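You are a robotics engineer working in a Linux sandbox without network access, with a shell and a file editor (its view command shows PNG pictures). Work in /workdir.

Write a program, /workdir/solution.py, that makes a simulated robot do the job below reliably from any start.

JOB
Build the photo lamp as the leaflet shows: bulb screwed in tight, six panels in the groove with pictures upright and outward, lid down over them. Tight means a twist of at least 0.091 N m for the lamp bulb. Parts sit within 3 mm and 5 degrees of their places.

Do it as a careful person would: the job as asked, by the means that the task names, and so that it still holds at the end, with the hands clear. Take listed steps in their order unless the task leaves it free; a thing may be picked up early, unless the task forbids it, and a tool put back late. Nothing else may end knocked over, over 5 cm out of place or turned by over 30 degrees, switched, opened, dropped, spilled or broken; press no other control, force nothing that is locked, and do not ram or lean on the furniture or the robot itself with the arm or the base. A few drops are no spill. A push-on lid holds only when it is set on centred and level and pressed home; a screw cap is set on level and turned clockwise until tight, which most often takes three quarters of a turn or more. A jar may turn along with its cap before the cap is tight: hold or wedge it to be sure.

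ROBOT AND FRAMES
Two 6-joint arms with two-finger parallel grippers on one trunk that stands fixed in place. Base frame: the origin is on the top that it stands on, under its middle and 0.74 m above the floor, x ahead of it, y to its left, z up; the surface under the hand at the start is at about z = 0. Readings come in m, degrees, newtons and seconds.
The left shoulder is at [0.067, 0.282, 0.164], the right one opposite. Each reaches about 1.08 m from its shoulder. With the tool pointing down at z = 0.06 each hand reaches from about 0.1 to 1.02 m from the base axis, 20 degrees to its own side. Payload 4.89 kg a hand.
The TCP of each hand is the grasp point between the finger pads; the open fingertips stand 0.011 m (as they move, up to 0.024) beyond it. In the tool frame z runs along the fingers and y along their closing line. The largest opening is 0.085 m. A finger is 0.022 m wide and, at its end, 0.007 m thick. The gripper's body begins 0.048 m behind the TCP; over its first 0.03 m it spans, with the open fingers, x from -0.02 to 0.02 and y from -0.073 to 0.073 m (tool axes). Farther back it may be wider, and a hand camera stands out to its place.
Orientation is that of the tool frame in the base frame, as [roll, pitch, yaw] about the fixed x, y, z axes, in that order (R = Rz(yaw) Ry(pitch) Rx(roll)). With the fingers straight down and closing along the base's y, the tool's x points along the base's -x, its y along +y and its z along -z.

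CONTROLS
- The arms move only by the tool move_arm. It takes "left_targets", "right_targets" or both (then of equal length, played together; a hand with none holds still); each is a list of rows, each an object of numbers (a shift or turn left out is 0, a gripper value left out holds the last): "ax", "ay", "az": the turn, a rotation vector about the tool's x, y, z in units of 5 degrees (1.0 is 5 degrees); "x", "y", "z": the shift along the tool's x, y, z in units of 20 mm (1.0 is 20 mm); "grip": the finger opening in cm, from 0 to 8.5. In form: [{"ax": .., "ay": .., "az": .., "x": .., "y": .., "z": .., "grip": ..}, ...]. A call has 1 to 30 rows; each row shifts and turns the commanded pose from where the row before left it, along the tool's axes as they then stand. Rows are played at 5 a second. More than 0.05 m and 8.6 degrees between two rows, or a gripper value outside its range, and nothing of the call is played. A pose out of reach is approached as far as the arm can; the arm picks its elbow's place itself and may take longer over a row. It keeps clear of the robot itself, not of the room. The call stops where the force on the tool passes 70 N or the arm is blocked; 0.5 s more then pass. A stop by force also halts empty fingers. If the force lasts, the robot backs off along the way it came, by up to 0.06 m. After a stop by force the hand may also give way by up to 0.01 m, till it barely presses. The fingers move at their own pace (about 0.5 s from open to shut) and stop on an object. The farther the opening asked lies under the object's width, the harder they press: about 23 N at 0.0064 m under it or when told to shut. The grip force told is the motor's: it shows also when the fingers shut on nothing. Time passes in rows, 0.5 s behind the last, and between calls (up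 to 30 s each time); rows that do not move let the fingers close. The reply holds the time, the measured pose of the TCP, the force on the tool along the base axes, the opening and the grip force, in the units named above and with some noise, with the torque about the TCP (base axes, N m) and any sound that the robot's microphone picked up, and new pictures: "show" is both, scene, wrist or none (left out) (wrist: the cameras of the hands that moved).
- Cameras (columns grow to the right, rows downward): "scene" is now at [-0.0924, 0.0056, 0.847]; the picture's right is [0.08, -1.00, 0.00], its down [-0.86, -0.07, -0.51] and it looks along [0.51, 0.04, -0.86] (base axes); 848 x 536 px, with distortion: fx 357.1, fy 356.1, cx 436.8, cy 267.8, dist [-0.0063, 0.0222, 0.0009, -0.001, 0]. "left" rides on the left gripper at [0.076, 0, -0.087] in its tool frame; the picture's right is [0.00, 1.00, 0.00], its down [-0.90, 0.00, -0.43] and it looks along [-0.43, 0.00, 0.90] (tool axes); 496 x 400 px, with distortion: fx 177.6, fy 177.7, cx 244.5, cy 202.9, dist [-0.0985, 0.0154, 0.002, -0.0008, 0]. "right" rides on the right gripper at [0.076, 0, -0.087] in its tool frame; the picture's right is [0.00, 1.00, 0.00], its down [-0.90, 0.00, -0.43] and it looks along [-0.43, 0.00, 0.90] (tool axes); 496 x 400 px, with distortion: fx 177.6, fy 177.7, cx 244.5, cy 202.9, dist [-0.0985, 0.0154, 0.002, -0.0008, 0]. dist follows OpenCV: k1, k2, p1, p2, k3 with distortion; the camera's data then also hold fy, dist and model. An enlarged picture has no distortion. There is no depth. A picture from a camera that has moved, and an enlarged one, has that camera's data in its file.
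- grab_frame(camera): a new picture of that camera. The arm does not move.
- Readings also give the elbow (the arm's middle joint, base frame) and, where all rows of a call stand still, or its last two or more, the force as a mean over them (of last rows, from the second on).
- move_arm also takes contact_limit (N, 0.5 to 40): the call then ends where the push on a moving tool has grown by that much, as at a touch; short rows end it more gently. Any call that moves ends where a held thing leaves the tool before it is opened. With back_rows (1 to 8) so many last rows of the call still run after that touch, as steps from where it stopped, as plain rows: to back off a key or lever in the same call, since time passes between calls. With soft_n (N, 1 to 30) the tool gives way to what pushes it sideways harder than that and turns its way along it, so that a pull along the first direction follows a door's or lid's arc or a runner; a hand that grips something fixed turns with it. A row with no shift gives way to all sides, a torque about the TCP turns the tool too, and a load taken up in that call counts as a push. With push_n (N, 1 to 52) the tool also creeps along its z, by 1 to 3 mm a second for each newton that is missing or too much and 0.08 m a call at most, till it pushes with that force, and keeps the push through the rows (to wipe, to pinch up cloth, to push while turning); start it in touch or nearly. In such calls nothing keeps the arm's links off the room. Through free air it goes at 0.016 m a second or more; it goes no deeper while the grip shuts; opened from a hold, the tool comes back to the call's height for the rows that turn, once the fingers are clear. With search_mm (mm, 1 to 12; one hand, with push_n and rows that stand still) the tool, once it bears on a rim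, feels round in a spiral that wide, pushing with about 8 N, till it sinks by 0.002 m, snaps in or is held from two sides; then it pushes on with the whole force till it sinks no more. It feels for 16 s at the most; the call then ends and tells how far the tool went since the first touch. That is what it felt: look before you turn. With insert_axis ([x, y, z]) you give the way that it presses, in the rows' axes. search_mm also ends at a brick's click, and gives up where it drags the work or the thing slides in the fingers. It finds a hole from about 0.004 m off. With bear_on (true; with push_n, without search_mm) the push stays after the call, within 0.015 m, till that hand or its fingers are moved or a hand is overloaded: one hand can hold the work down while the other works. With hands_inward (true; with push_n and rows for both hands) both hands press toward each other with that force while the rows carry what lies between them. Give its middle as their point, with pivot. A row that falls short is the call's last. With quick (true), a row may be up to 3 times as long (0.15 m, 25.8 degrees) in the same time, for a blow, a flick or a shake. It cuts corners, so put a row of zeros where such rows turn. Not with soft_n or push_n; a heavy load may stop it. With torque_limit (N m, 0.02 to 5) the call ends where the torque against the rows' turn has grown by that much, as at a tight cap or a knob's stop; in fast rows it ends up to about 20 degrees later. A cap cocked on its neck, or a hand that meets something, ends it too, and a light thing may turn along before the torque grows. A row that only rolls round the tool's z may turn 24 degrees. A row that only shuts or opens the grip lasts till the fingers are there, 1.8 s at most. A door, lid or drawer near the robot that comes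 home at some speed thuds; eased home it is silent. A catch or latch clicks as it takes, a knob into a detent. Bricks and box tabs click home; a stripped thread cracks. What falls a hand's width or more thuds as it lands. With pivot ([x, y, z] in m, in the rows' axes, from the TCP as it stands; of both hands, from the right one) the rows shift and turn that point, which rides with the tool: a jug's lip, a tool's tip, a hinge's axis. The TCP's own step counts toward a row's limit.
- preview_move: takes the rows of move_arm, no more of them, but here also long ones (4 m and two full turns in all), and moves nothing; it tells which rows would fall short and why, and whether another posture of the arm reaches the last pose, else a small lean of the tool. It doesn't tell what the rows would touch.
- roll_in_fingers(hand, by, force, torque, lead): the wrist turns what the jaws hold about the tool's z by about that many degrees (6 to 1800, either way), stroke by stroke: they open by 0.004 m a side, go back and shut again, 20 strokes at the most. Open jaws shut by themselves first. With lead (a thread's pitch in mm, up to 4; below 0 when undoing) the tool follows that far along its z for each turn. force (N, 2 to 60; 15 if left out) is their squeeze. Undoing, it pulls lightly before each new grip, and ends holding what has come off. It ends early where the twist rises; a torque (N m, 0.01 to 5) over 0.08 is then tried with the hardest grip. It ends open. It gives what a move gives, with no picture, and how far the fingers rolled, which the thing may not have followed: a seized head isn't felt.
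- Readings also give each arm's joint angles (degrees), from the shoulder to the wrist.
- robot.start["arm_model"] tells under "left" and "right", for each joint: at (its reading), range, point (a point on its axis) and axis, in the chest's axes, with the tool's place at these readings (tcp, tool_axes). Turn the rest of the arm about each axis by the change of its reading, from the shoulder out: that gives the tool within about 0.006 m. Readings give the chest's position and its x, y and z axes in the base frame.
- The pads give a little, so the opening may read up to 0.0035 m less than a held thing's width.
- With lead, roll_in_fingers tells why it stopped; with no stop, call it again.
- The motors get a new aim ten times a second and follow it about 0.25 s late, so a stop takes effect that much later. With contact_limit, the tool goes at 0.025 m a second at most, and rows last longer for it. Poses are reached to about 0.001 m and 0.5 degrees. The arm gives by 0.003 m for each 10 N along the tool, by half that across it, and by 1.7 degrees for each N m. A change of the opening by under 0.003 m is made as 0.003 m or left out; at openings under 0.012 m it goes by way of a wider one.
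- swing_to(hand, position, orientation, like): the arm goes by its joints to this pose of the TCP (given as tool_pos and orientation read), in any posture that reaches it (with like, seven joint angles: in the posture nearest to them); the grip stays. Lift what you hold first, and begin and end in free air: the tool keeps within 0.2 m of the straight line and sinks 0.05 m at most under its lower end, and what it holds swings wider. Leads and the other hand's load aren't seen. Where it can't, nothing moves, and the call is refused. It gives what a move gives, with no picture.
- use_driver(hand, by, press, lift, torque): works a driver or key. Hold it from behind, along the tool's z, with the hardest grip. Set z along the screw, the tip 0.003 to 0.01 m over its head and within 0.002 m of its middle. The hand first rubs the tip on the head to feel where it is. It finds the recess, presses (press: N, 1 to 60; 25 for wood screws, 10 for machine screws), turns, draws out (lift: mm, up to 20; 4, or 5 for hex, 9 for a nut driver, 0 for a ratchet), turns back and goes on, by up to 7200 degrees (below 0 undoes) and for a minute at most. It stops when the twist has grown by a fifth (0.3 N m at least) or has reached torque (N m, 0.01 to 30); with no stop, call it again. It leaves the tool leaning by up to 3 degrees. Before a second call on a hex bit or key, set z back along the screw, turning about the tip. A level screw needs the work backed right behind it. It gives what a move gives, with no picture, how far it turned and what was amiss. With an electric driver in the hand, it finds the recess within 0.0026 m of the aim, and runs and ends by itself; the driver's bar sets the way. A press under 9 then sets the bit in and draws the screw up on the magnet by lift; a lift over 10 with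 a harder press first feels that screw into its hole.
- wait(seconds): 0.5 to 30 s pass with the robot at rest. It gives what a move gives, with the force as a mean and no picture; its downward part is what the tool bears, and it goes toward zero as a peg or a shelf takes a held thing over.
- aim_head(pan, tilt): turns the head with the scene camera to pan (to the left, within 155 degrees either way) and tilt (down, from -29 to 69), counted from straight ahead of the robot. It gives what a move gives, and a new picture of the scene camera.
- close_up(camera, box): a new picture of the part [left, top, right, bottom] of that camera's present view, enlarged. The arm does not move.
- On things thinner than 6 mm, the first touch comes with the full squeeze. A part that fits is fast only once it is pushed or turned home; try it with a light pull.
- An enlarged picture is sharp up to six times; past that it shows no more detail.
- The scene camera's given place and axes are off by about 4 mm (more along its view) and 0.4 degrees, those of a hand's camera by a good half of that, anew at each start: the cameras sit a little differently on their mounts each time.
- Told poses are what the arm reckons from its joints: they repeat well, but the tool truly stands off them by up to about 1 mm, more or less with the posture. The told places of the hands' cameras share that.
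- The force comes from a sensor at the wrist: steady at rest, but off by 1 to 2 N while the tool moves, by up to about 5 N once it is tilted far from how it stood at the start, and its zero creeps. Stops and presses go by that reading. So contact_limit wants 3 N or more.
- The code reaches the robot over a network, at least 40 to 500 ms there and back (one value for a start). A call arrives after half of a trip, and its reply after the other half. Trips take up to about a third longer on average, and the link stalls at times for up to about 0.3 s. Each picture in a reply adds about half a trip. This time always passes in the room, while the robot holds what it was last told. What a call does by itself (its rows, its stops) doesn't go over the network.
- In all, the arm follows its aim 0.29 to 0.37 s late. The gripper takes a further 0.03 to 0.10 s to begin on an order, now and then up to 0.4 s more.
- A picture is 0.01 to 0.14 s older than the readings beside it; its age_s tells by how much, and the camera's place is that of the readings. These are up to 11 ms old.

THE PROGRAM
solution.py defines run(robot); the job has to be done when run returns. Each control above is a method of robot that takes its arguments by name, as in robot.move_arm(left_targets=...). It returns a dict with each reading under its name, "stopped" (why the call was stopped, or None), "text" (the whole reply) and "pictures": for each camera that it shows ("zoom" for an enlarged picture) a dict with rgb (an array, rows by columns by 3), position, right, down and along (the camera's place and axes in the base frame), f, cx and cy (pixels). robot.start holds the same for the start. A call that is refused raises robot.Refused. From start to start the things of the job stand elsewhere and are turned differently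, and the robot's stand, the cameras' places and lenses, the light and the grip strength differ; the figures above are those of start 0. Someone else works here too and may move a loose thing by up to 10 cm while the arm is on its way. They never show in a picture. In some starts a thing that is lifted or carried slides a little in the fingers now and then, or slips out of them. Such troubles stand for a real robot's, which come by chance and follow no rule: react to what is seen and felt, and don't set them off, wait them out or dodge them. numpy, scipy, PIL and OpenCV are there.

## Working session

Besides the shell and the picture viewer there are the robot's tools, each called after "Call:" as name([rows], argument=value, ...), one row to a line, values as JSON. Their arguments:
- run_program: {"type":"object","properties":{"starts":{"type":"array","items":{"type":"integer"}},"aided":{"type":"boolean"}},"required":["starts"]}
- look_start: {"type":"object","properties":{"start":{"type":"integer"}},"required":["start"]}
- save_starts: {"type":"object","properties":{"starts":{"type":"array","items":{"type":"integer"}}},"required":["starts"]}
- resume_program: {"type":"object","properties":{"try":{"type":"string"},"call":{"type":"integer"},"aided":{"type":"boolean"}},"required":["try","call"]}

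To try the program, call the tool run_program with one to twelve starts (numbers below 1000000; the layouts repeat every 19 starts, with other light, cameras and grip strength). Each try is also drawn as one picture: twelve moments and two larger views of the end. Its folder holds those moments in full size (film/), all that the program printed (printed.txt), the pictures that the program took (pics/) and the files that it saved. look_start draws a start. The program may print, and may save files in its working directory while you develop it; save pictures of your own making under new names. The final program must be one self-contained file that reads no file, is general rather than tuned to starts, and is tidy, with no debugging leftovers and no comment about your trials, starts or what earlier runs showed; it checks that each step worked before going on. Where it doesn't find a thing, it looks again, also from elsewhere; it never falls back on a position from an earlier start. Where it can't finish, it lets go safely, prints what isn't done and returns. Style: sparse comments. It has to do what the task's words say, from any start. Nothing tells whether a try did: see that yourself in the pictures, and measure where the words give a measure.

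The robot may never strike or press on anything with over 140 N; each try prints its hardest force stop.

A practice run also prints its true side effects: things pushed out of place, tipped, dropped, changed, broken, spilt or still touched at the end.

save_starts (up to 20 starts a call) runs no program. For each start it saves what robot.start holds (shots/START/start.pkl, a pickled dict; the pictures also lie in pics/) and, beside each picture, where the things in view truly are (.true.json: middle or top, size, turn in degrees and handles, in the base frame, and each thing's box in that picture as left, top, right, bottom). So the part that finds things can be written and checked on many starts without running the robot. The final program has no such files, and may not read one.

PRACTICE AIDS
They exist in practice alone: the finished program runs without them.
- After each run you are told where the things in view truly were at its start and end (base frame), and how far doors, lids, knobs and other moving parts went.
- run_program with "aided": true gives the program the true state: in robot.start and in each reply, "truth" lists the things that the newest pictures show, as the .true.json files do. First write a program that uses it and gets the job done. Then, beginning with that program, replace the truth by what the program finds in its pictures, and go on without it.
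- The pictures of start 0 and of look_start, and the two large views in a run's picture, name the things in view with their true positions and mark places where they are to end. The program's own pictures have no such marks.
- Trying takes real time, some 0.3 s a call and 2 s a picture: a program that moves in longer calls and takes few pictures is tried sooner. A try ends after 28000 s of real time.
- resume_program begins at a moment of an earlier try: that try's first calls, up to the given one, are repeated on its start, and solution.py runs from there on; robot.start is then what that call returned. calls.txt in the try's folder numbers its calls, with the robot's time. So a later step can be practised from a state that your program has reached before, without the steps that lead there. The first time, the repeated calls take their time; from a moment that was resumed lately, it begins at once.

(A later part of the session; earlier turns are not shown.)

```bash
cd /workdir && cat src/30_see.py
```

```text
# ---------------------------------------------------------------- finding the parts

BENCH = np.array([0.33, -0.08, 0.0]), np.array([0.30, 0.66])


def peaks(score, count, radius):
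    score = score.copy()
    for _ in range(count):
        i, j = np.unravel_index(score.argmax(), score.shape)
        yield i, j
        cv2.circle(score, (int(j), int(i)), int(radius), -9.0, -1)


def vote(view, channel, edges, z, yaws, count=3, area=BENCH, step=0.002):
    """The best places (score, pose) for a level outline whose left side is high in the channel."""
    rgb, seen, P = view.plan(area[0] * [1, 1, 0] + z * Z, area[1], step)
    field = slopes(channel(rgb), 1.0, 0.03) * seen[..., None]
    half = int(np.linalg.norm(edges[:, :2], axis=1).max() / step) + 2
    best, which = np.full(seen.shape, -9, np.float32), np.zeros(seen.shape)
    for yaw in yaws:
        e = placed(flat(0, 0, yaw), edges)
        j, i = (e[:, :2] / step + half).round().astype(int).T
        score = 0
        for k, weights in enumerate((-e[:, 4], e[:, 3])):
            kernel = np.zeros((2 * half + 1,) * 2, np.float32)
            np.add.at(kernel, (i, j), weights / len(e))
            score = score + cv2.filter2D(field[..., k], -1, kernel, borderType=cv2.BORDER_CONSTANT)
        which[score > best] = yaw
        best = np.maximum(best, score)
    return [(best[i, j], flat(*P[i, j, :2], which[i, j])) for i, j in peaks(best, count, 0.04 / step)]


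def slid(T, x):
    return nudge(T, [x[0], x[1], 0, 0, 0, x[2]])


def silhouette(edges, low, eye):
    """Of an upright prism with these top edges: the lower edge of each side that faces the eye, else the upper one."""
    facing = ((eye - edges[:, :3]) * np.cross(edges[:, 3:6], Z)).sum(1) > 0
    edges = edges.copy()
    edges[facing, 2] = low
    return edges


def reverse(edges):
    return edges * [1, 1, 1, -1, -1, -1]


def nearest_match(view, T, edges, channel, spread=0.016, swing=6):
    """The place near T where these edges of a thing on the bench fit best."""
    pixel = np.linalg.norm(view.eye - T[:3, 3]) / view.focal[0]
    poses = [slid(T, [0, 0, yaw]) for yaw in steps(swing, 2)]
    shifts = grid(steps(spread, 0.001), steps(spread, 0.001), [0.0])
    _, k, shift = view.best_shift([placed(P, edges) for P in poses], shifts, channel, max(1.0, 0.0007 / pixel))
    return shifted(poses[k], shift)


def same_way(T, like, period):
    """T turned by a multiple of its symmetry to lie closest to `like`."""
    off = heading(T[:3, :3].T @ like[:3, 0])
    return T @ flat(0, 0, off - wrap(off, period))


# The base: origin on the bench, x towards a corner.

PLATE_EDGES = outline(hexagon(PLATE, PLATE_Z), 20)
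RIM_EDGES = outline(hexagon(RIM, PLATE_Z), 14)


def base_hull(B, top=PLATE_Z):
    return apply(B, np.vstack([hexagon(RIM + 0.002, 0), hexagon(RIM + 0.002, top)]))


def groove(B, face):
    """Where a panel's foot belongs; y points outward."""
    return B @ flat(0, 0, 30 + 60 * face) @ flat(GROOVE, 0, -90, GROOVE_Z)


def base_outline(B, eye, filled=()):
    """Its edges, and which of them lie against the inside of a panel. A panel on the near side shows its own edge."""
    edges = np.vstack([PLATE_EDGES, reverse(silhouette(RIM_EDGES, 0, apply(inv(B), eye)))])
    walled = np.zeros(len(edges), bool)
    for face in filled:
        side = slice(20 * face, 20 * face + 20)
        if apply(inv(groove(B, face)), eye)[1] > 0:
            edges[side, :2] *= (GROOVE + PANEL[1] / 2) / PLATE
        else:
            walled[side] = True
    return edges, walled


def fit_base(view, B, filled=(), slack=(0.002, 0.002, 2), reaches=(5, 3, 2)):
    """Shadows blur the corner between plate and panel, but their hues differ."""
    edges, walled = base_outline(B, view.eye, filled)
    parts = {view: edges[~walled]}
    if walled.any():
        parts[view.through(woodiness)] = reverse(edges[walled])
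    fit = Fit(list(parts), lambda x, view: (placed(slid(B, x), parts[view]), 1), slack, reaches)
    return slid(B, fit.x), fit


def base_guesses(view, area=BENCH):
    edges = np.vstack([PLATE_EDGES, reverse(RIM_EDGES)])
    return [B for score, B in vote(view, brightness, edges, PLATE_Z, steps(30, 3), 4, area) if score > 0.2]


def fit_plate(view, B):
    """The base's pose as it seems to a camera that may sit askew, or None."""
    fit = Fit([view], lambda x, _: (placed(nudge(B, x), PLATE_EDGES), 1), [0.005] * 3 + [3] * 3, (max(3, view.focal[0] / 60), 5, 3, 2))
    return nudge(B, fit.x) if fit.good[0].mean() > 0.65 else None


def find_base(view, area=BENCH):
    for B in base_guesses(view, area):
        if fit_plate(view, B) is not None:
            return fit_base(view, B, reaches=(max(3, view.focal[0] / 60), 3))[0]
    return None


def calibrate(views, bases):
    """The camera's true seat on the hand, from views of the base: (mount, base, miss in pixels)."""
    tips = hexagon(PLATE, PLATE_Z)
    seen = [view.pixels(apply(B, tips)) for view, B in zip(views, bases)]
    start = flat(*bases[0][:2, 3], heading(bases[0][:3, 0]))
    scale = np.array([0.003] * 3 + [0.5] * 3 + [0.02, 0.02, 5])

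    def residuals(s):
        x = s * scale
        for view in views:
            view.remount(x[:6])
        P = apply(slid(start, x[6:]), tips)
        return np.r_[np.concatenate([(view.pixels(P) - uv).ravel() for view, uv in zip(views, seen)]) / 0.4, s]

    s = least_squares(residuals, np.zeros(9)).x
    miss = 0.4 * np.sqrt(np.mean(residuals(s)[:-9] ** 2))
    return s[:6] * scale[:6], slid(start, s[6:] * scale[6:]), miss


def switch_face(views, B):
    """The side of the base that bears the red switch."""
    patch = grid(steps(0.006, 0.001), [0.0095, 0.011], np.arange(-0.006, 0.006, 0.001))
    redness = np.zeros(6)
    for face in range(6):
        P = apply(groove(B, face), patch)
        for view in views:
            r, g, b = view.colours(P).T + 6
            redness[face] = max(redness[face], np.percentile(np.log(r / np.maximum(g, b)) * view.sees(P), 85))
    return int(redness.argmax())


# The panel board: origin on the bench, x across the panels.

BOARD_EDGES = outline(rectangle(0.075, 0.098, BOARD_Z), 24)
HOLDER_EDGES = np.vstack([outline(rectangle(0.0088, 0.0355, HOLDER_Z) + h, 7) for h in HOLDERS])


def board_hull(D):
    return apply(D, corners([-0.075, -0.098, 0], [0.075, 0.098, 0.1]))


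def holder(D, k):
    """The foot of the panel in holder k; y points to the board's front."""
    return D @ flat(*HOLDERS[k][:2], 90, BOARD_Z)


def track_board(view, D):
    eye = apply(inv(D), view.eye)
    edges = np.vstack([silhouette(BOARD_EDGES, 0, eye), reverse(silhouette(HOLDER_EDGES, BOARD_Z, eye))])
    D = nearest_match(view, D, edges, woodiness)
    fit = Fit([view.through(woodiness)], lambda x, _: (placed(slid(D, x), edges), 1), (0.002, 0.002, 2), (4, 2))
    return slid(D, fit.x), fit


def find_board(view, area=BENCH):
    edges = np.vstack([BOARD_EDGES, reverse(HOLDER_EDGES[np.abs(HOLDER_EDGES[:, 4]) > 0.5])])
    for score, D in vote(view, woodiness, edges, BOARD_Z + 0.004, steps(90, 3), area=area):
        D, fit = track_board(view, D)
        if score > 0.2 and fit.share > 0.45:
            return D
    return None


# A panel: origin at the middle of its foot, z up, y through the picture.

PANEL_MIDDLE = pose(PANEL[2] / 2 * Z)


def panel_hull(T, play=0.0, low=0.0):
    """With `play`, it takes in how far the top may lean."""
    return apply(T, np.vstack([rectangle(PANEL[0] / 2, 0.002, low), rectangle(PANEL[0] / 2 + play / 2, 0.002 + play, PANEL[2])]))


def panel_foot(view, T, spread=0.014):
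    """A held panel shows edge-on, as a plain strip that ends at its foot: how far that seems off towards the camera."""
    side = np.sign(apply(inv(T), view.eye)[0])
    tick = 0.25 * np.linalg.norm(view.eye - T[:3, 3]) / view.focal[0]
    s = steps(spread, tick)
    strip = np.array([view.colours(apply(T, np.outer(side * (PANEL[0] / 2 + s), X) + y * Y)) for y in (-0.001, 0, 0.001)])
    strip /= strip[:, :16].mean() + 20
    change = 4 * np.linalg.norm(gaussian_filter1d(strip, 4, axis=1, order=1, mode="nearest"), axis=2).mean(0)
    clutter = np.cumsum(np.maximum(change - 0.02, 0)) / 4
    k = np.argmax(np.log1p(change[16:] / 0.02) - 12 * clutter[:-16]) + 16
    return s[k] if change[k] > 0.02 else 0.0


def panel_sideways(view, T):
    """T, leaning in the fingers as the long edges of that strip show."""
    x = np.sign(apply(inv(T), view.eye)[0]) * PANEL[0] / 2
    edges = np.vstack([segment([x, y, 0], [x, y, 0.06], 30, 0.03) for y in (-0.002, 0.002)])
    top = pose(PANEL[2] * Z)

    def leaning(x):
        return nudge(T @ top, [0, x[0], 0, x[1], 0, 0]) @ inv(top)

    fit = Fit([view], lambda x, _: (placed(leaning(x), edges), 0), [0.0003, 0.5], (4, 2))
    print("sideways", fit.x, fit.share, fit.count)
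    return leaning(fit.x) if fit.share > 0.5 else T


def panel_lean(view, T, spread=0.009):
    """How far the top of the panel standing at T lies off along its y, and how clearly it shows."""
    tick = 0.0001
    s = steps(spread + 0.002, tick)
    P = apply(T, grid(steps(0.024, 0.002), s, [PANEL[2]]))
    strip = view.colours(P).reshape(-1, len(s), 3)
    seen = view.sees(P).reshape(-1, len(s)).all(1)
    if seen.sum() < 6:
        return 0.0, 0.0
    profile = strip[seen].mean(0)
    rise = gaussian_filter1d(profile, 3, axis=0, order=1, mode="nearest") * 10 / profile.mean()
    width = int(round(PANEL[1] / tick))
    score = np.sqrt(np.maximum(rise[:-width].mean(1), 0.01) * np.maximum(-rise[width:].min(1), 0.01))
    return s[score.argmax() + width // 2], score.max()


def panel_skin(cell):
    """Points on a panel about its middle, each with its share of the surface as an outward vector."""
    counts = np.ceil(PANEL / cell).astype(int)
    parts = []
    for k, side in product(range(3), (0.5, -0.5)):
        P = grid(*([side] if i == k else (np.arange(n) + 0.5) / n - 0.5 for i, n in enumerate(counts))) * PANEL
        parts.append(np.c_[P, np.tile(2 * side * np.eye(3)[k] * PANEL[1] / PANEL[k] / len(P), (len(P), 1))])
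    return np.vstack(parts)


def middle_of(T):
    return (T @ PANEL_MIDDLE)[:3, 3]


def skin_of(T):
    return apply(T @ PANEL_MIDDLE, panel_skin(0.005)[:, :3])


def panel_colours(view):
    """1 where the picture is warmer than the base's white but less so than wood, else -1; 0 where it is hidden."""
    tint = np.log(cv2.GaussianBlur(view.rgb, (0, 0), 1.0) + 8) - np.log(view.white + 8)
    return np.clip(np.minimum(tint @ [-1, 4, -3] - 0.05, 0.25 - tint @ [1, 0, -1]) / 0.03, -1, 1) * view.free()


def search_panel(views, middle, spread):
    """The pose of a loose panel that covers the most of its colour in all views, by breeding random guesses."""
    maps = [panel_colours(view) for view in views]

    def colour(P, blur):
        for view, image in zip(views, maps):
            u, v = np.moveaxis(np.clip(view.pixels(P).round(), 0, view.size - 1).astype(int), -1, 0)
            yield view.eye, cv2.GaussianBlur(image, (0, 0), blur * view.focal[0] / np.linalg.norm(view.eye - middle))[v, u]

    def cover(p, R, cell):
        skin = panel_skin(cell)
        P = p[:, None] + skin[:, :3] @ R.transpose(0, 2, 1)
        total = 0
        for eye, value in colour(P, cell / 4):
            facing = np.maximum(np.einsum("nij,ni->nj", R, unit(eye - p)) @ skin[:, 3:].T, 0)
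            total += (value * facing * np.sum((eye - middle) ** 2) / ((eye - P) ** 2).sum(2)).sum(1)
        return total / len(views) + 30 * np.minimum(P[..., 2].min(1) + 0.001, 0)

    rng = np.random.default_rng(0)
    p = grid(steps(spread, 0.006), steps(spread, 0.006), np.arange(0.002, 0.06, 0.008)) + middle * [1, 1, 0]
    p = p[rng.choice(np.argsort(-sum(value for _, value in colour(p, 0.01)))[:len(p) // 25 + 60], 20000)]
    angles = np.c_[rng.normal(0, 10, len(p)), rng.normal(90, 3 + 1200 * p[:, 2]), rng.uniform(0, 360, len(p))]
    R = Rotation.from_euler("yxz", angles, degrees=True).as_matrix()
    for size in np.geomspace(0.008, 0.0004, 18):
        cell = np.clip(4 * size, 0.004, 0.015)
        score = cover(p, R, cell)
        best = np.argsort(-score)[:int(size / 0.0001)]
        parents = rng.choice(best, int(100000 * cell))
        noise = rng.normal(0, size, (len(parents), 6)) * rng.random((len(parents), 1))
        p, R = np.r_[p[best], p[parents] + noise[:, :3]], np.r_[R[best], R[parents] @ turn(1500 * noise[:, 3:])]
    return score.max(), pose(p[0], R[0]) @ inv(PANEL_MIDDLE)


def panel_face(T, eye):
    """The face that the eye sees, in the panel's axes: x across it, y along it, z out of it."""
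    side = np.sign(apply(inv(T), eye)[1])
    return PANEL_MIDDLE @ pose(side * PANEL[1] / 2 * Y, turn(-90 * side * X))


def fit_panel(views, T, slack=(0.002, 0.002, 0.002, 2, 2, 2), reaches=(5, 3, 2)):
    def moved(x):
        return nudge(T @ PANEL_MIDDLE, x) @ inv(PANEL_MIDDLE)

    edges, shapes = outline(rectangle(PANEL[0] / 2, PANEL[2] / 2, 0), 16), {}
    for view in views:
        face = panel_face(T, view.eye)
        shapes[view] = placed(face, silhouette(edges, -PANEL[1], apply(inv(T @ face), view.eye)))
    fit = Fit(views, lambda x, view: (placed(moved(x), shapes[view]), 0), slack, reaches)
    return moved(fit.x), fit


def read_panel(views, T):
    """The turn that puts the picture at +y and upright, or None. The margin under the picture is the wider one."""
    frame = reverse(outline(rectangle(0.0265, 0.0342, 0), 16))
    shifts = grid(steps(0.0015, 0.0005), [0.0], steps(0.004, 0.0002)) @ T[:3, :3].T
    sightings = []
    for view in views:
        face = panel_face(T, view.eye)
        score, _, shift = view.best_shift([placed(T @ face, frame)], shifts, brightness, 1.2)
        print("reading", round(score, 2), round(shift @ T[:3, 2] * 1000, 1), unit(apply(inv(T @ face), view.eye))[2].round(2))
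        if score > 0.35 and unit(apply(inv(T @ face), view.eye))[2] > 0.55:
            sightings.append([face[1, 2], shift @ T[:3, 2]])
    front, up = np.mean(sightings or [[0, 0]], axis=0)
    if abs(front) < 0.5 or not 0.0007 < abs(up) < 0.003:
        return None
    return PANEL_MIDDLE @ pose(R=np.diag(np.sign([front * up, front, up]))) @ inv(PANEL_MIDDLE)


# The lid: origin at the middle of its lower edge, x towards a corner.

LID_EDGES = outline(hexagon(RIM, LID_TOP), 16)


def lid_hull(T):
    return apply(T, np.vstack([hexagon(RIM + 0.001, 0), hexagon(RIM + 0.001, LID_TOP), KNOB_TOP * Z]))


def fit_lid(views, T, slack=(0.005, 0.005, 0.005, 6, 6, 3), reaches=(12, 6, 3, 2)):
    shapes = {id(view): np.vstack([silhouette(LID_EDGES, 0, apply(inv(T), view.eye)), circle(0.011, KNOB_TOP, 24)]) for view in views}
    signs = np.r_[-np.ones(len(LID_EDGES)), np.zeros(24)]
    fit = Fit(views, lambda x, view: (placed(nudge(T, x), shapes[id(view)]), signs), slack, reaches)
    return nudge(T, fit.x), fit


def find_lid(view, area=BENCH, z=BOARD_Z):
    score, T = vote(view, darkness, LID_EDGES, z + LID_TOP, steps(30, 3), 1, area)[0]
    print("lid vote", z, score, T[:3, 3])
    return shifted(T, z * Z) if score > 0.5 else None


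# The bulb: origin at the tip of its thread, z towards the dome.

def bulb_hull(T):
    rings = ((0.004, 0), (0.0135, 0.015), (0.0135, 0.058), (0.007, BULB_LENGTH + 0.001))
    return apply(T, np.vstack([circle(r, z, 12)[:, :3] for r, z in rings]))


def bulb_outline(T, eye):
    """Its silhouette in its own axes, running anticlockwise as the eye sees it."""
    eye = apply(inv(T), eye)
    near = np.hypot(*eye[:2])
    facing = flat(0, 0, heading(eye))
    edge = np.arccos(min(BULB_R / max(near, 1e-6), 0.9))
    x, y = BULB_R * np.cos(edge), BULB_R * np.sin(edge)
    parts = [segment([x, y, COLLAR], [x, y, DOME], 16), segment([x, -y, DOME], [x, -y, COLLAR], 16)]

    sight = np.array([near, 0, eye[2] - DOME])
    toward, sine = unit(sight), BULB_R / np.linalg.norm(sight)
    up = np.cross(toward, Y)
    a = np.linspace(0.15, np.pi - 0.15, 20)[:, None]
    rim = 0.985 * BULB_R * (sine * toward + np.sqrt(1 - sine ** 2) * (np.cos(a) * Y + np.sin(a) * up))
    parts.append(np.c_[DOME * Z + rim, np.cos(a) * up - np.sin(a) * Y])

    slant = np.degrees(np.arctan2(near, eye[2] - COLLAR))
    radius, z, side = (BULB_R, COLLAR, 1) if slant < 35 else (0.0095, 0.013, 1 if slant < 90 else -1)
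    a = np.linspace(-1.0, 1.0, 10)
    parts.append(np.c_[side * radius * np.cos(a), radius * np.sin(a), z + 0 * a, -side * np.sin(a), np.cos(a), 0 * a])
    return placed(facing, np.vstack(parts))


def fit_bulb(views, T, slack, reaches=(8, 4, 2)):
    """slack is for shifts along and turns about the bulb's axes; the turns are about its middle."""
    def moved(x):
        return nudge(T @ pose(0.035 * Z), np.r_[x, 0]) @ pose(-0.035 * Z)

    shapes = {id(view): bulb_outline(T, view.eye) for view in views}
    fit = Fit(views, lambda x, view: (placed(moved(x), shapes[id(view)]), 0), slack, reaches)
    return moved(fit.x), fit


def lying_bulb(middle, yaw):
    """x points down, z along the heading yaw."""
    axis = turn(yaw * Z) @ X
    return pose(middle - 0.04 * axis, np.c_[-Z, np.cross(axis, -Z), axis])


def white_spots(view, count=5):
    """Middles of white patches about as wide as the bulb, clearest first."""
    step = 0.002
    rgb, seen, P = view.plan(BENCH[0] + (BOARD_Z + BULB_R) * Z, BENCH[1], step)
    white = whiteness(rgb)
    small, large = (cv2.morphologyEx(white, cv2.MORPH_OPEN, cv2.getStructuringElement(cv2.MORPH_ELLIPSE, (k, k)))
                    for k in (9, 23))
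    score = cv2.GaussianBlur((small - large) * (small - np.median(white[seen]) > 0) * seen, (0, 0), 4)
    return [P[i, j] for i, j in peaks(score, count, 0.045 / step) if score[i, j] > 0.06]


def find_bulb(view, spot, spread=0.018):
    """The bulb near a spot of the picture, lying or standing in its ring: (score, pose), or None."""
    def at(z):
        return view.eye + (spot - view.eye) * (z - view.eye[2]) / (spot[2] - view.eye[2])

    shifts = grid(steps(spread, 0.002), steps(spread, 0.002), [0.0])
    blur = max(1.0, 0.0012 * view.focal[0] / np.linalg.norm(spot - view.eye))
    lying = [lying_bulb(at(BOARD_Z + BULB_R), yaw) for yaw in range(0, 360, 10)]
    first = lying[view.best_shift([placed(T, bulb_outline(T, view.eye)) for T in lying], shifts, whiteness, blur)[1]]
    middle, yaw = apply(first, 0.04 * Z), heading(first[:3, 2])
    guesses = [(lying_bulb(middle, yaw + flip), [0.004, 0.004, 0.004, 8, 1]) for flip in (0, 180)]
    guesses.append((pose(at(0.05) - 0.04 * Z), [0.004, 0.004, 0.001, 2, 2]))
    results = []
    for T, slack in guesses:
        shape = placed(T, bulb_outline(T, view.eye))
        T = shifted(T, view.best_shift([shape], shifts, whiteness, blur)[2])
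        T, fit = fit_bulb([view], T, slack, (3 * blur, 1.5 * blur, 2))
        score = view.best_shift([placed(T, bulb_outline(T, view.eye))], np.zeros((1, 3)), whiteness, 1.5)[0]
        body, thread = (np.median(brightness(view.colours(apply(T, grid(steps(0.003, 0.003), steps(0.003, 0.003), z)))))
                        for z in ([0.03, 0.04, 0.05], [0.003, 0.005, 0.007]))
        if T[2, 2] < 0.7:
            score += 0.3 * np.clip(body - thread - 0.35, -1, 0)
        results.append((score * (0.5 + 0.5 * fit.share), T))
    return max(results, key=lambda result: result[0])


# The leaflet: origin at the middle of its foot, x to its back.

def leaflet_points(T, step=0.02):
    y, z = grid(steps(0.22, step), np.arange(0, 0.281, step)).T
    return apply(T, np.c_[0.4 * z, y, z])


def find_leaflet(view):
    foot = segment(0.21 * Y, -0.21 * Y, 100, 0)
    score, T = vote(view, brightness, foot, 0.0, steps(36, 1.5), 1, (np.array([0.46, -0.1, 0]), [0.16, 0.6]), 0.004)[0]
    return T if score > 0.4 else None
```

```bash
cd /workdir && cat src/40_bench.py src/50_bulb.py
```

```text
# ---------------------------------------------------------------- the bench

MAST = beads([0, 0, 0], [0, 0, 0.8], 0.045)
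PANEL_BALLS = np.vstack([beads([-0.0275, 0, z], [0.0275, 0, z], 0.004) for z in (0.004, 0.03, 0.06, 0.088)])
BULB_BALLS = beads(0.01 * Z, DOME * Z, BULB_R)
LID_BALLS = np.vstack([np.c_[outline(hexagon(r, 0.006), 5)[:, :3], np.full(30, 0.008)] for r in (0.03, 0.06)]
                      + [[0, 0, 0.022, 0.014]])
BASE_BALLS = np.c_[outline(hexagon(0.055, 0.012), 5)[:, :3], np.full(30, 0.012)]
LOOKOUTS = [(0.33, -0.2), (0.33, 0.1), (0.3, -0.38), (0.42, -0.05), (0.25, -0.05)]
HIGH = 0.38
WAYPOINTS = grid([0.2, 0.3, 0.4], steps(0.5, 0.125), [0.18, 0.25, HIGH])


class Bench:
    """Keeps track of the things on the bench and moves the arms among them."""

    def __init__(self, robot):
        readings = dict(robot.start)
        self.left, self.right = (Arm(robot, name, readings) for name in ("left", "right"))
        self.base = self.board = self.lid = self.bulb = self.leaflet = self.switch = None
        self.waiting = list(range(len(HOLDERS)))
        self.filled, self.loose, self.failed, self.drags = [], [], [], []
        self.turned = self.mishap = None
        self.picture_known = True
        self.tight = self.closed = False

    def other(self, arm):
        return self.right if arm is self.left else self.left

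    def carrier(self):
        return next((arm for arm in (self.left, self.right) if arm.load), None)

    def standing(self):
        waiting = [holder(self.board, k) for k in self.waiting] if self.board is not None else []
        return waiting + [groove(self.base, face) for face in self.filled]

    def panels(self):
        return self.standing() + [T for T, _ in self.loose]

    def bulb_pose(self):
        return self.bulb if self.turned is None else self.base @ pose(BULB_HOME * Z)

    def obstacles(self, arm, beside=None):
        """Balls that fill all the arm must keep off; the other hand is at `beside`, else where it is now."""
        other = self.other(arm)
        beside = other.aim if beside is None else beside
        parts = [MAST, other.body(beside), carried(beside, self.fingers(other))]
        things = [(self.base, BASE_BALLS), (self.lid, LID_BALLS), (self.bulb_pose(), BULB_BALLS)]
        parts += [carried(T, balls) for T, balls in things + [(T, PANEL_BALLS) for T in self.panels()] if T is not None]
        if self.leaflet is not None:
            points = leaflet_points(self.leaflet, 0.025)
            parts.append(np.c_[points, np.full(len(points), 0.012)])
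        return np.vstack(parts)

    @staticmethod
    def fingers(arm):
        balls = {"panel": PANEL_BALLS, "bulb": BULB_BALLS, "lid": LID_BALLS}
        return FINGERS if arm.load is None else np.vstack([FINGERS, carried(arm.held, balls[arm.load])])

    @staticmethod
    def berth(arm):
        return downward([0.5, 0.29 * arm.side, 0.44], -60 * arm.side)

    def fits(self, arm, poses, margin=0.004, extra=np.zeros((0, 4))):
        """Whether the arm can stand at all these poses while the other one is parked."""
        obstacles = self.obstacles(arm, self.berth(self.other(arm)))
        return all(arm.reaches(T, 2) and arm.room(T, obstacles, extra).min() > margin for T in poses)

    def stand(self, arm, place, offset, swing=0):
        """An upright tool pose at this offset (tool axes) from a place, turned by about `swing` from the present one."""
        wish = heading(-arm.aim[:3, 0]) + swing
        for yaw in sorted(range(-180, 180, 15), key=lambda yaw: abs(wrap(yaw - wish))):
            T = downward(place, yaw) @ pose(offset)
            if self.fits(arm, [T], 0.01):
                return T
        raise Blocked(f"the {arm.name} arm can't get over {place.round(3)}")

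    def travel(self, arm, goal, grip=None):
        """Goes straight to the goal where that is clear, else over the top or by a detour."""
        arm.rebase()
        obstacles, extra, start = self.obstacles(arm), self.fingers(arm), arm.aim
        need = np.minimum(np.minimum(arm.room(start, obstacles, extra), arm.room(goal, obstacles, extra)) - 0.003, 0.015)

        def raised(T, z):
            return shifted(T, max(z - T[2, 3], 0) * Z)

        def ways():
            yield []
            for z in (0.16, 0.22, 0.3, HIGH):
                yield [raised(start, z), raised(goal, z)]
            for place in WAYPOINTS[cdist(WAYPOINTS, [start[:3, 3], goal[:3, 3]]).sum(1).argsort()]:
                for via in (pose(place, goal[:3, :3]), pose(place, start[:3, :3]), downward(place, 0)):
                    for first, last in product((place[2], 0), repeat=2):
                        yield [raised(start, first), via, raised(goal, last)]

        for stops in ways():
            if all(arm.reaches(T) and np.all(arm.room(T, obstacles, extra) > need) for T in stops):
                poses = arm.way([start, *stops, goal])
                if poses and all(np.all(arm.room(T, obstacles, extra) > need) for T in poses):
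                    return arm.play(poses, grip)
        raise Blocked(f"the {arm.name} arm has no clear way to {goal[:3, 3].round(3)}")

    def park(self, arm):
        if gap(arm.aim, self.berth(arm))[0] > 0.01:
            self.travel(arm, self.berth(arm))

    def go(self, arm, goal, grip=None):
        self.park(self.other(arm))
        self.travel(arm, goal, grip)

    def plan_meeting(self, giver, grasps):
        """The giver's pose and the taker's grasp for passing a thing on, both hands slanting down towards each other."""
        taker = self.other(giver)
        for G in grasps:
            D = giver.held @ G
            if distances(HAND, carried(D, HAND)).min() < 0:
                continue
            down, across = unit(D[:3, 2] + Z + 1e-6 * X), unit(D[:3, 2] - Z)
            R = np.c_[-Z, -taker.side * Y, -taker.side * X] @ np.c_[down, across, np.cross(down, across)].T
            for place, swing in product(grid([0.30, 0.25, 0.35], [-0.05, -0.12, 0.05], [0.18, 0.22, 0.27]), (0, 20, -20)):
                T = pose(place, turn(swing * Z) @ R)
                if (self.fits(giver, [T, backed(T, 0.06)], 0.012, self.fingers(giver))
                        and self.fits(taker, [T @ D, backed(T @ D, 0.07)], 0.012)):
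                    return T, G
        raise Blocked(f"there is no room to pass the {giver.load} to the other hand")

    def meet(self, giver, grasps):
        """Brings the empty hand up to what the giver holds; tells for which of the grasps."""
        T, G = self.plan_meeting(giver, grasps)
        self.go(giver, T)
        self.travel(self.other(giver), backed(T @ giver.held @ G, 0.06), 0.085)
        return G

    def look(self, arm, points=None, *, past=()):
        """A picture that knows what the tall things and the hand's load hide, but for those named in `past`."""
        view = arm.look(points)
        if "load" not in past and arm.load is not None:
            view.own.append({"panel": panel_hull, "bulb": bulb_hull, "lid": lid_hull}[arm.load](arm.thing))
        return self.screen(view, past)

    def screen(self, view, past=()):
        view.hidden = []
        if "panels" not in past:
            view.hidden += [panel_hull(T, 0.005, 0.021) for T in self.standing()] + [panel_hull(T, 0.002) for T, _ in self.loose]
        if "bulb" not in past and self.bulb_pose() is not None:
            view.hidden.append(bulb_hull(self.bulb_pose()))
        return view

    def overviews(self, arm):
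        """Whole pictures of the bench, from one place after another."""
        for x, y in LOOKOUTS:
            spot = downward([x, y, 0.35], 0)
            if self.fits(arm, [spot]):
                self.go(arm, spot)
                yield self.look(arm, past=("panels", "bulb"))

    def mask(self, view, but=None):
        """Hides the known things in a picture, so that the others stand out."""
        hulls = {"base": (self.base, base_hull), "board": (self.board, board_hull), "lid": (self.lid, lid_hull),
                 "leaflet": (self.leaflet, leaflet_points)}
        view.hidden += [hull(T) for name, (T, hull) in hulls.items() if T is not None and name != but]
        return view

    def survey(self):
        for arm in (self.left, self.right):
            arm.move(shifted(arm.aim, (HIGH - arm.aim[2, 3]) * Z), step=0.04)
        finders = {"leaflet": find_leaflet, "base": find_base, "board": find_board, "lid": find_lid}
        for view in self.overviews(self.right):
            for name, find in finders.items():
                if getattr(self, name) is None:
                    setattr(self, name, find(self.mask(view)))
            missing = [name for name in finders if getattr(self, name) is None]
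            if not missing:
                return
        raise Trouble("can't find the " + " or the ".join(missing))

    def search(self, arm, name, find):
        for view in self.overviews(arm):
            found = find(self.mask(view, name))
            if found is not None:
                return found
        raise Trouble(f"can't find the {name}")

    def accept_base(self, view, B, **how):
        """Takes over the base's pose if the picture shows it near B."""
        before = self.base
        self.base = same_way(B, before, 60)
        B, fit = fit_base(self.screen(view), self.base, self.filled, **how)
        print("base", (B - before)[:2, 3] * 1000, heading(B[:3, 0]), fit.share, fit.count)
        found = fit.share > 0.55 and fit.count > 20
        self.base = B if found else before
        return found

    def see_base(self, arm, view=None):
        """Measures the base from where the hand is; tells whether it could do so without moving."""
        view = view or self.look(arm, base_hull(self.base))
        if self.accept_base(view, self.base, slack=(0.0007, 0.0007, 0.7), reaches=(3, 2)):
            return True
        edges = base_outline(self.base, view.eye, self.filled)[0]
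        if self.accept_base(view, nearest_match(self.screen(view), self.base, edges, brightness)):
            return True
        for view in self.overviews(arm):
            for B in base_guesses(self.mask(view, "base")):
                if self.accept_base(view, B):
                    return False
        raise Trouble("can't find the base")

    def see_board(self, arm):
        """Measures the panel board from where the hand is; tells whether it was where it had been."""
        D, fit = track_board(self.look(arm, board_hull(self.board)), self.board)
        print("board", D[:2, 3], heading(D[:3, 0]), fit.share, fit.count)
        if fit.share > 0.45 and fit.count > 20:
            self.board = D
            return True
        self.board = self.search(arm, "board", find_board)
        return False

    def calibrate(self, arm):
        """Looks at the base from four sides to learn how the camera sits and how it renders white, and where the switch is."""
        for _ in range(4):
            if arm.calibrated:
                return
            views, bases = [], []
            ahead = -arm.side * arm.solve(downward(self.base[:3, 3] + 0.15 * Z, 0))[0][0]
            for yaw, z in ((-135, 0.17), (-45, 0.135), (45, 0.17), (135, 0.135)):
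                spots = [downward(self.base[:3, 3] + z * Z, ahead + yaw) @ pose([0.02, 0, -up]) for up in (0, 0.04, 0.08)]
                spot = next((T for T in spots if self.fits(arm, [T], 0.012)), None)
                if spot is None:
                    continue
                self.go(arm, spot, 0.085)
                view = self.look(arm, base_hull(self.base))
                fits = (fit_plate(view, same_way(B, self.base, 60)) for B in base_guesses(view, (self.base[:3, 3], 0.11)))
                B = next((B for B in fits if B is not None), None)
                if B is None:
                    self.base = same_way(self.search(arm, "base", find_base), self.base, 60)
                    break
                self.base = flat(*B[:2, 3], heading(B[:3, 0]))
                views.append(view)
                bases.append(B)
            if len(views) >= 3:
                mount, base, miss = calibrate(views, bases)
                print("calibrated", arm.name, mount, base[:3, 3], heading(base[:3, 0]), miss)
                if miss < 0.8:
                    plate = apply(base, circle(0.035, PLATE_Z, 40)[:, :3])
                    arm.mount, self.base = mount, base
                    arm.white = np.median(np.vstack([view.colours(plate) for view in views]), axis=0)
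                    self.switch = switch_face(views, base)
        if not arm.calibrated:
            raise Trouble(f"can't calibrate the {arm.name} camera on the base")


# ---------------------------------------------------------------- the bulb

def pinch(place, R, tilt, depth, width):
    """Tool pose whose fingertips, shut to this width, pass a place by `depth`; it tilts about the closing line."""
    return backed(pose(place, R @ turn(tilt * Y)), fingertip(width) - depth + 0.0001 * abs(tilt))


# Tool poses in the bulb's axes, the upright ones first. For a lying bulb x points down.
BULB_GRASPS = {
    "dome": [pinch(DOME * Z, downward(Z, yaw)[:3, :3], tilt, 0.021, 2 * BULB_R)
             for tilt in (0, 15, -15, 25, -25, 35, -35, 42, -42) for yaw in range(0, 360, 30)],
    "neck": [pinch(0.022 * Z, np.c_[-side * Z, side * Y, X], side * tilt, 0.0098, 2 * BULB_R)
             for tilt in (0, -15, 15, -25, -35) for side in (1, -1)],
    "ends": [pinch(BULB_LENGTH / 2 * Z, np.c_[side * Y, side * Z, X], tilt, 0.0098, BULB_LENGTH)
             for tilt in (0, 12, -12, 22, -22, 30, -30, 38, -38) for side in (1, -1)]}
SPAN = {"dome": 2 * BULB_R, "neck": 2 * BULB_R, "ends": BULB_LENGTH}
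NEXT_GRASPS = {"ends": ("neck", [flat(0, 0, spin) @ G for spin in (130, -130) for G in BULB_GRASPS["neck"][:2]]),
               "neck": ("dome", [pinch(DOME * Z, np.c_[X, -Y, -Z], 0, 0.015, 2 * BULB_R)])}
ENTRY_Z, TIGHT = 0.0355, 0.13


def grasp_kind(arm):
    axis = arm.held[:3, 2]
    return "ends" if abs(axis[1]) > 0.7 else "dome" if axis[2] < -0.6 else "neck"


def stands_upright(bulb):
    return bulb[2, 2] > 0.7


def squared(bulb):
    """The bulb's pose, made plumb or level."""
    middle = apply(bulb, 0.04 * Z)
    return pose(middle - 0.04 * Z) if stands_upright(bulb) else lying_bulb(middle, heading(bulb[:3, 2]))


def locate_bulb(bench):
    bench.bulb = None
    for view in bench.overviews(bench.right):
        bench.mask(view, "lid")
        guesses = sorted((find_bulb(view, spot) for spot in white_spots(view)), key=lambda guess: -guess[0])
        print("bulb guesses", [(round(s, 2), T[:3, 3]) for s, T in guesses])
        for score, T in guesses[:2]:
            if score > 0.45:
                spot = apply(T, 0.04 * Z)
                score, T = find_bulb(bench.look(bench.right, spot + corners([-0.06] * 3, [0.06] * 3)), spot)
                print("bulb near", spot, score, T[:3, 3], T[:3, 2])
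                if score > 0.55:
                    bench.bulb = T
                    return
    raise Trouble("can't find the bulb")


def plan_bulb(bench):
    """An arm and a grasp; the kinds of grasp that have failed least come first."""
    kinds = ["dome"] if stands_upright(bench.bulb) else sorted(("neck", "ends"), key=bench.failed.count)
    for margin, kind, arm in product((0.02, 0.01, 0.004), kinds, (bench.right, bench.left)):
        for G in BULB_GRASPS[kind]:
            grasp = squared(bench.bulb) @ G
            if bench.fits(arm, [grasp, backed(grasp, 0.055), backed(grasp, 0.1), shifted(grasp, 0.02 * Z)], margin):
                return arm, kind, G
    raise Trouble("the bulb is out of reach")


def pick_bulb(bench):
    locate_bulb(bench)
    arm, kind, G = plan_bulb(bench)
    print("BULB", arm.name, kind, angle(-Z, (squared(bench.bulb) @ G)[:3, 2]))
    views = []
    for distance in (0.10, 0.055):
        bench.go(arm, backed(squared(bench.bulb) @ G, distance), 0.085)
        views.append(bench.look(arm, bulb_hull(bench.bulb), past=("bulb",)))
        slack = [0.003, 0.003, 0.003, 2, 2] if kind == "dome" else [0.005, 0.003, 0.003, 4, 0.5]
        bench.bulb, fit = fit_bulb(views, bench.bulb, slack, (20, 10, 5, 3))
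        print("bulb fit", fit.x, fit.share, apply(bench.bulb, 0.033 * Z), bench.bulb[:3, 2])
        if fit.good[-1].sum() < 0.5 * fit.seen[-1].sum():
            raise Trouble("the bulb has moved")
    grasp = squared(bench.bulb) @ G
    arm.move(backed(grasp, 0.035), SPAN[kind] + SPARE)
    bench.failed.append(kind)
    if arm.feel(grasp, 6.0) and gap(arm.tool, grasp)[0] > 0.003:
        raise Trouble("something is in the way of the fingers at the bulb")
    arm.close_on("bulb", bench.bulb, SPAN[kind])
    bench.failed.pop()
    bench.bulb = None
    out = shifted(arm.aim, 0.02 * Z)
    arm.play(route(arm.aim, out, step=0.005) + route(out, backed(out, 0.05), step=0.015))
    return arm


def see_held_bulb(bench, arm, slack):
    views = [bench.look(watcher, np.vstack([bulb_hull(T) for T in arm.slides()]), past=("load", "panels"))
             for watcher in (arm, bench.other(arm))]
    views[1].hidden += views[0].own
    arm.accept(fit_bulb(views, T, slack, (14, 7, 3)) for T in arm.slides())


def pass_bulb(bench, giver):
    """The other hand takes the bulb: from between its ends by the neck, from the neck by the dome."""
    taker = bench.other(giver)
    kind, grasps = NEXT_GRASPS[grasp_kind(giver)]
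    giver.held = giver.held @ flat(0, 0, heading(giver.held[2]))
    G = bench.meet(giver, grasps)
    see_held_bulb(bench, giver, [0.002, 0.001, 0.003, 1, 4])
    taker.take_from(giver, G, SPAN[kind])
    return taker


def show_held_bulb(bench, arm):
    """Has the other hand look along the closing line, about which the bulb may have tipped."""
    arm.held = arm.held @ flat(0, 0, heading(arm.held[1]))
    arm.held[1, 3] = 0.0
    with suppress(Blocked):
        bench.meet(arm, [flat(0, 0, spin) @ backed(G, 0.02) for spin in (0, 180) for G in BULB_GRASPS["neck"][:2]])
        see_held_bulb(bench, arm, [0.0003, 0.002, 0.003, 3, 0.3])


def free_arc(bench, arm, tool_at):
    """The longest clockwise turn (first yaw, degrees) that the hand can make over the socket."""
    obstacles = bench.obstacles(arm, bench.berth(bench.other(arm)))
    best, run = [], []
    for yaw in range(180, -541, -10):
        T = tool_at(yaw)
        run = run + [yaw] if arm.reaches(T, 2) and arm.room(T, obstacles).min() > 0.008 else []
        best = max(best, run, key=len)
    if len(best) < 7:
        raise Trouble("there is no room to turn the hand over the socket")
    return best[0], min(best[0] - best[-1], 240)


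def helix(start, centre, degrees, step=8.0):
    """Poses that turn clockwise about an upright axis and sink with the thread."""
    turns = np.linspace(0, degrees, int(np.ceil(abs(degrees) / step)) + 1)[1:]
    return [flat(*centre[:2], -a, -PITCH * a / 360) @ pose(-centre * [1, 1, 0]) @ start for a in turns]


def start_thread(bench, arm):
    """Sets the held bulb into the socket and gives it its first turn."""
    def tool_for(z, yaw):
        R = downward(Z, yaw)[:3, :3] @ align(arm.held[:3, 2], -Z)
        return pose(bench.base[:3, 3] + z * Z - R @ arm.held[:3, 3], R)

    for _ in range(4):
        yaw, arc = free_arc(bench, arm, lambda yaw: tool_for(ENTRY_Z, yaw))
        bench.go(arm, tool_for(SOCKET_Z + 0.03, yaw))
        if bench.see_base(arm) and gap(arm.aim, tool_for(SOCKET_Z + 0.03, yaw))[0] < 0.005:
            break
    arm.settle(tool_for(SOCKET_Z + 0.025, yaw))
    touched = arm.feel(tool_for(SOCKET_Z + 0.003, yaw), 4.0, 0.003) or arm.feel(tool_for(ENTRY_Z - 0.012, yaw), 4.0, 0.001)
    off = arm.thing[:3, 3] - bench.base[:3, 3] - ENTRY_Z * Z
    print("tip", off * 1000)
    if not touched or np.hypot(*off[:2]) > 0.003 or off[2] > 0.02:
        raise Trouble("the bulb does not enter the socket")
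    arm.move(shifted(arm.aim, -0.001 * Z))
    arm.follow(helix(arm.aim, bench.base[:3, 3], arc), torque_limit=0.09)
    arm.let_go(2 * BULB_R + SPARE)
    bench.turned = arc
    arm.move(backed(arm.aim, 0.045), step=0.015)


def tighten(arm):
    """Presses the base down through the bulb and turns on in small steps; gives the twist that lasted."""
    arm.move(shifted(arm.aim, -0.003 * Z))
    twists = [0.0] * 3
    for _ in range(24):
        arm.follow(route(arm.aim, arm.aim @ flat(0, 0, 2.5), swing=1.3))
        twists.append(arm.read("ft_torque")[2])
        if twists[-1] > 0.25 or min(twists[-3:]) > 0.155:
            break
    print("twists", twists)
    return np.mean(twists[-3:])


def screw_tight(bench):
    def bulb():
        return bench.base @ pose(max(ENTRY_Z - PITCH * bench.turned / 360, BULB_HOME) * Z)

    def tool_at(yaw):
        return downward(apply(bulb(), 0.051 * Z), yaw)

    arm = min((bench.left, bench.right), key=lambda arm: gap(arm.aim, bench.base)[0])
    for _ in range(40):
        yaw, arc = free_arc(bench, arm, tool_at)
        bench.go(arm, backed(tool_at(yaw), 0.05), 2 * BULB_R + SPARE)
        if not bench.see_base(arm) or gap(arm.aim, backed(tool_at(yaw), 0.05))[0] > 0.005:
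            continue
        arm.settle(backed(tool_at(yaw), 0.03))
        if arm.feel(tool_at(yaw), 6.0) and gap(arm.tool, tool_at(yaw))[0] > 0.004:
            raise Trouble("something is in the way of the fingers at the socket")
        idle = arm.read("ft_torque")[2]
        arm.grip(0.0)
        if arm.width < BULB_R:
            bench.turned = None
            raise Trouble("the bulb is not in its socket")
        turned = bench.turned
        arm.move(shifted(arm.aim, -0.003 * Z))
        stopped = arm.follow(helix(arm.aim, arm.aim[:3, 3], arc, 8.0 if turned + arc < 1000 else 3.0), torque_limit=0.07)
        firm = stopped and tighten(arm) - idle > TIGHT
        bench.turned = turned + (yaw - heading(-arm.aim[:3, 0]) + 20) % 360 - 20
        bench.tight = firm and bench.turned > 500
        print("turned", bench.turned, firm)
        if firm and not bench.tight:
            arm.play(helix(arm.aim, arm.aim[:3, 3], turned - bench.turned))
            bench.turned = turned
        arm.let_go(2 * BULB_R + SPARE)
        arm.move(backed(arm.aim, 0.055))
        if bench.tight:
            return
        if bench.turned > 2400:
            break
    raise Trouble("the bulb does not get tight")


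def fit_the_bulb(bench):
    if bench.turned is None:
        arm = bench.carrier() or pick_bulb(bench)
        while grasp_kind(arm) != "dome":
            arm = pass_bulb(bench, arm)
        show_held_bulb(bench, arm)
        start_thread(bench, arm)
    screw_tight(bench)
```

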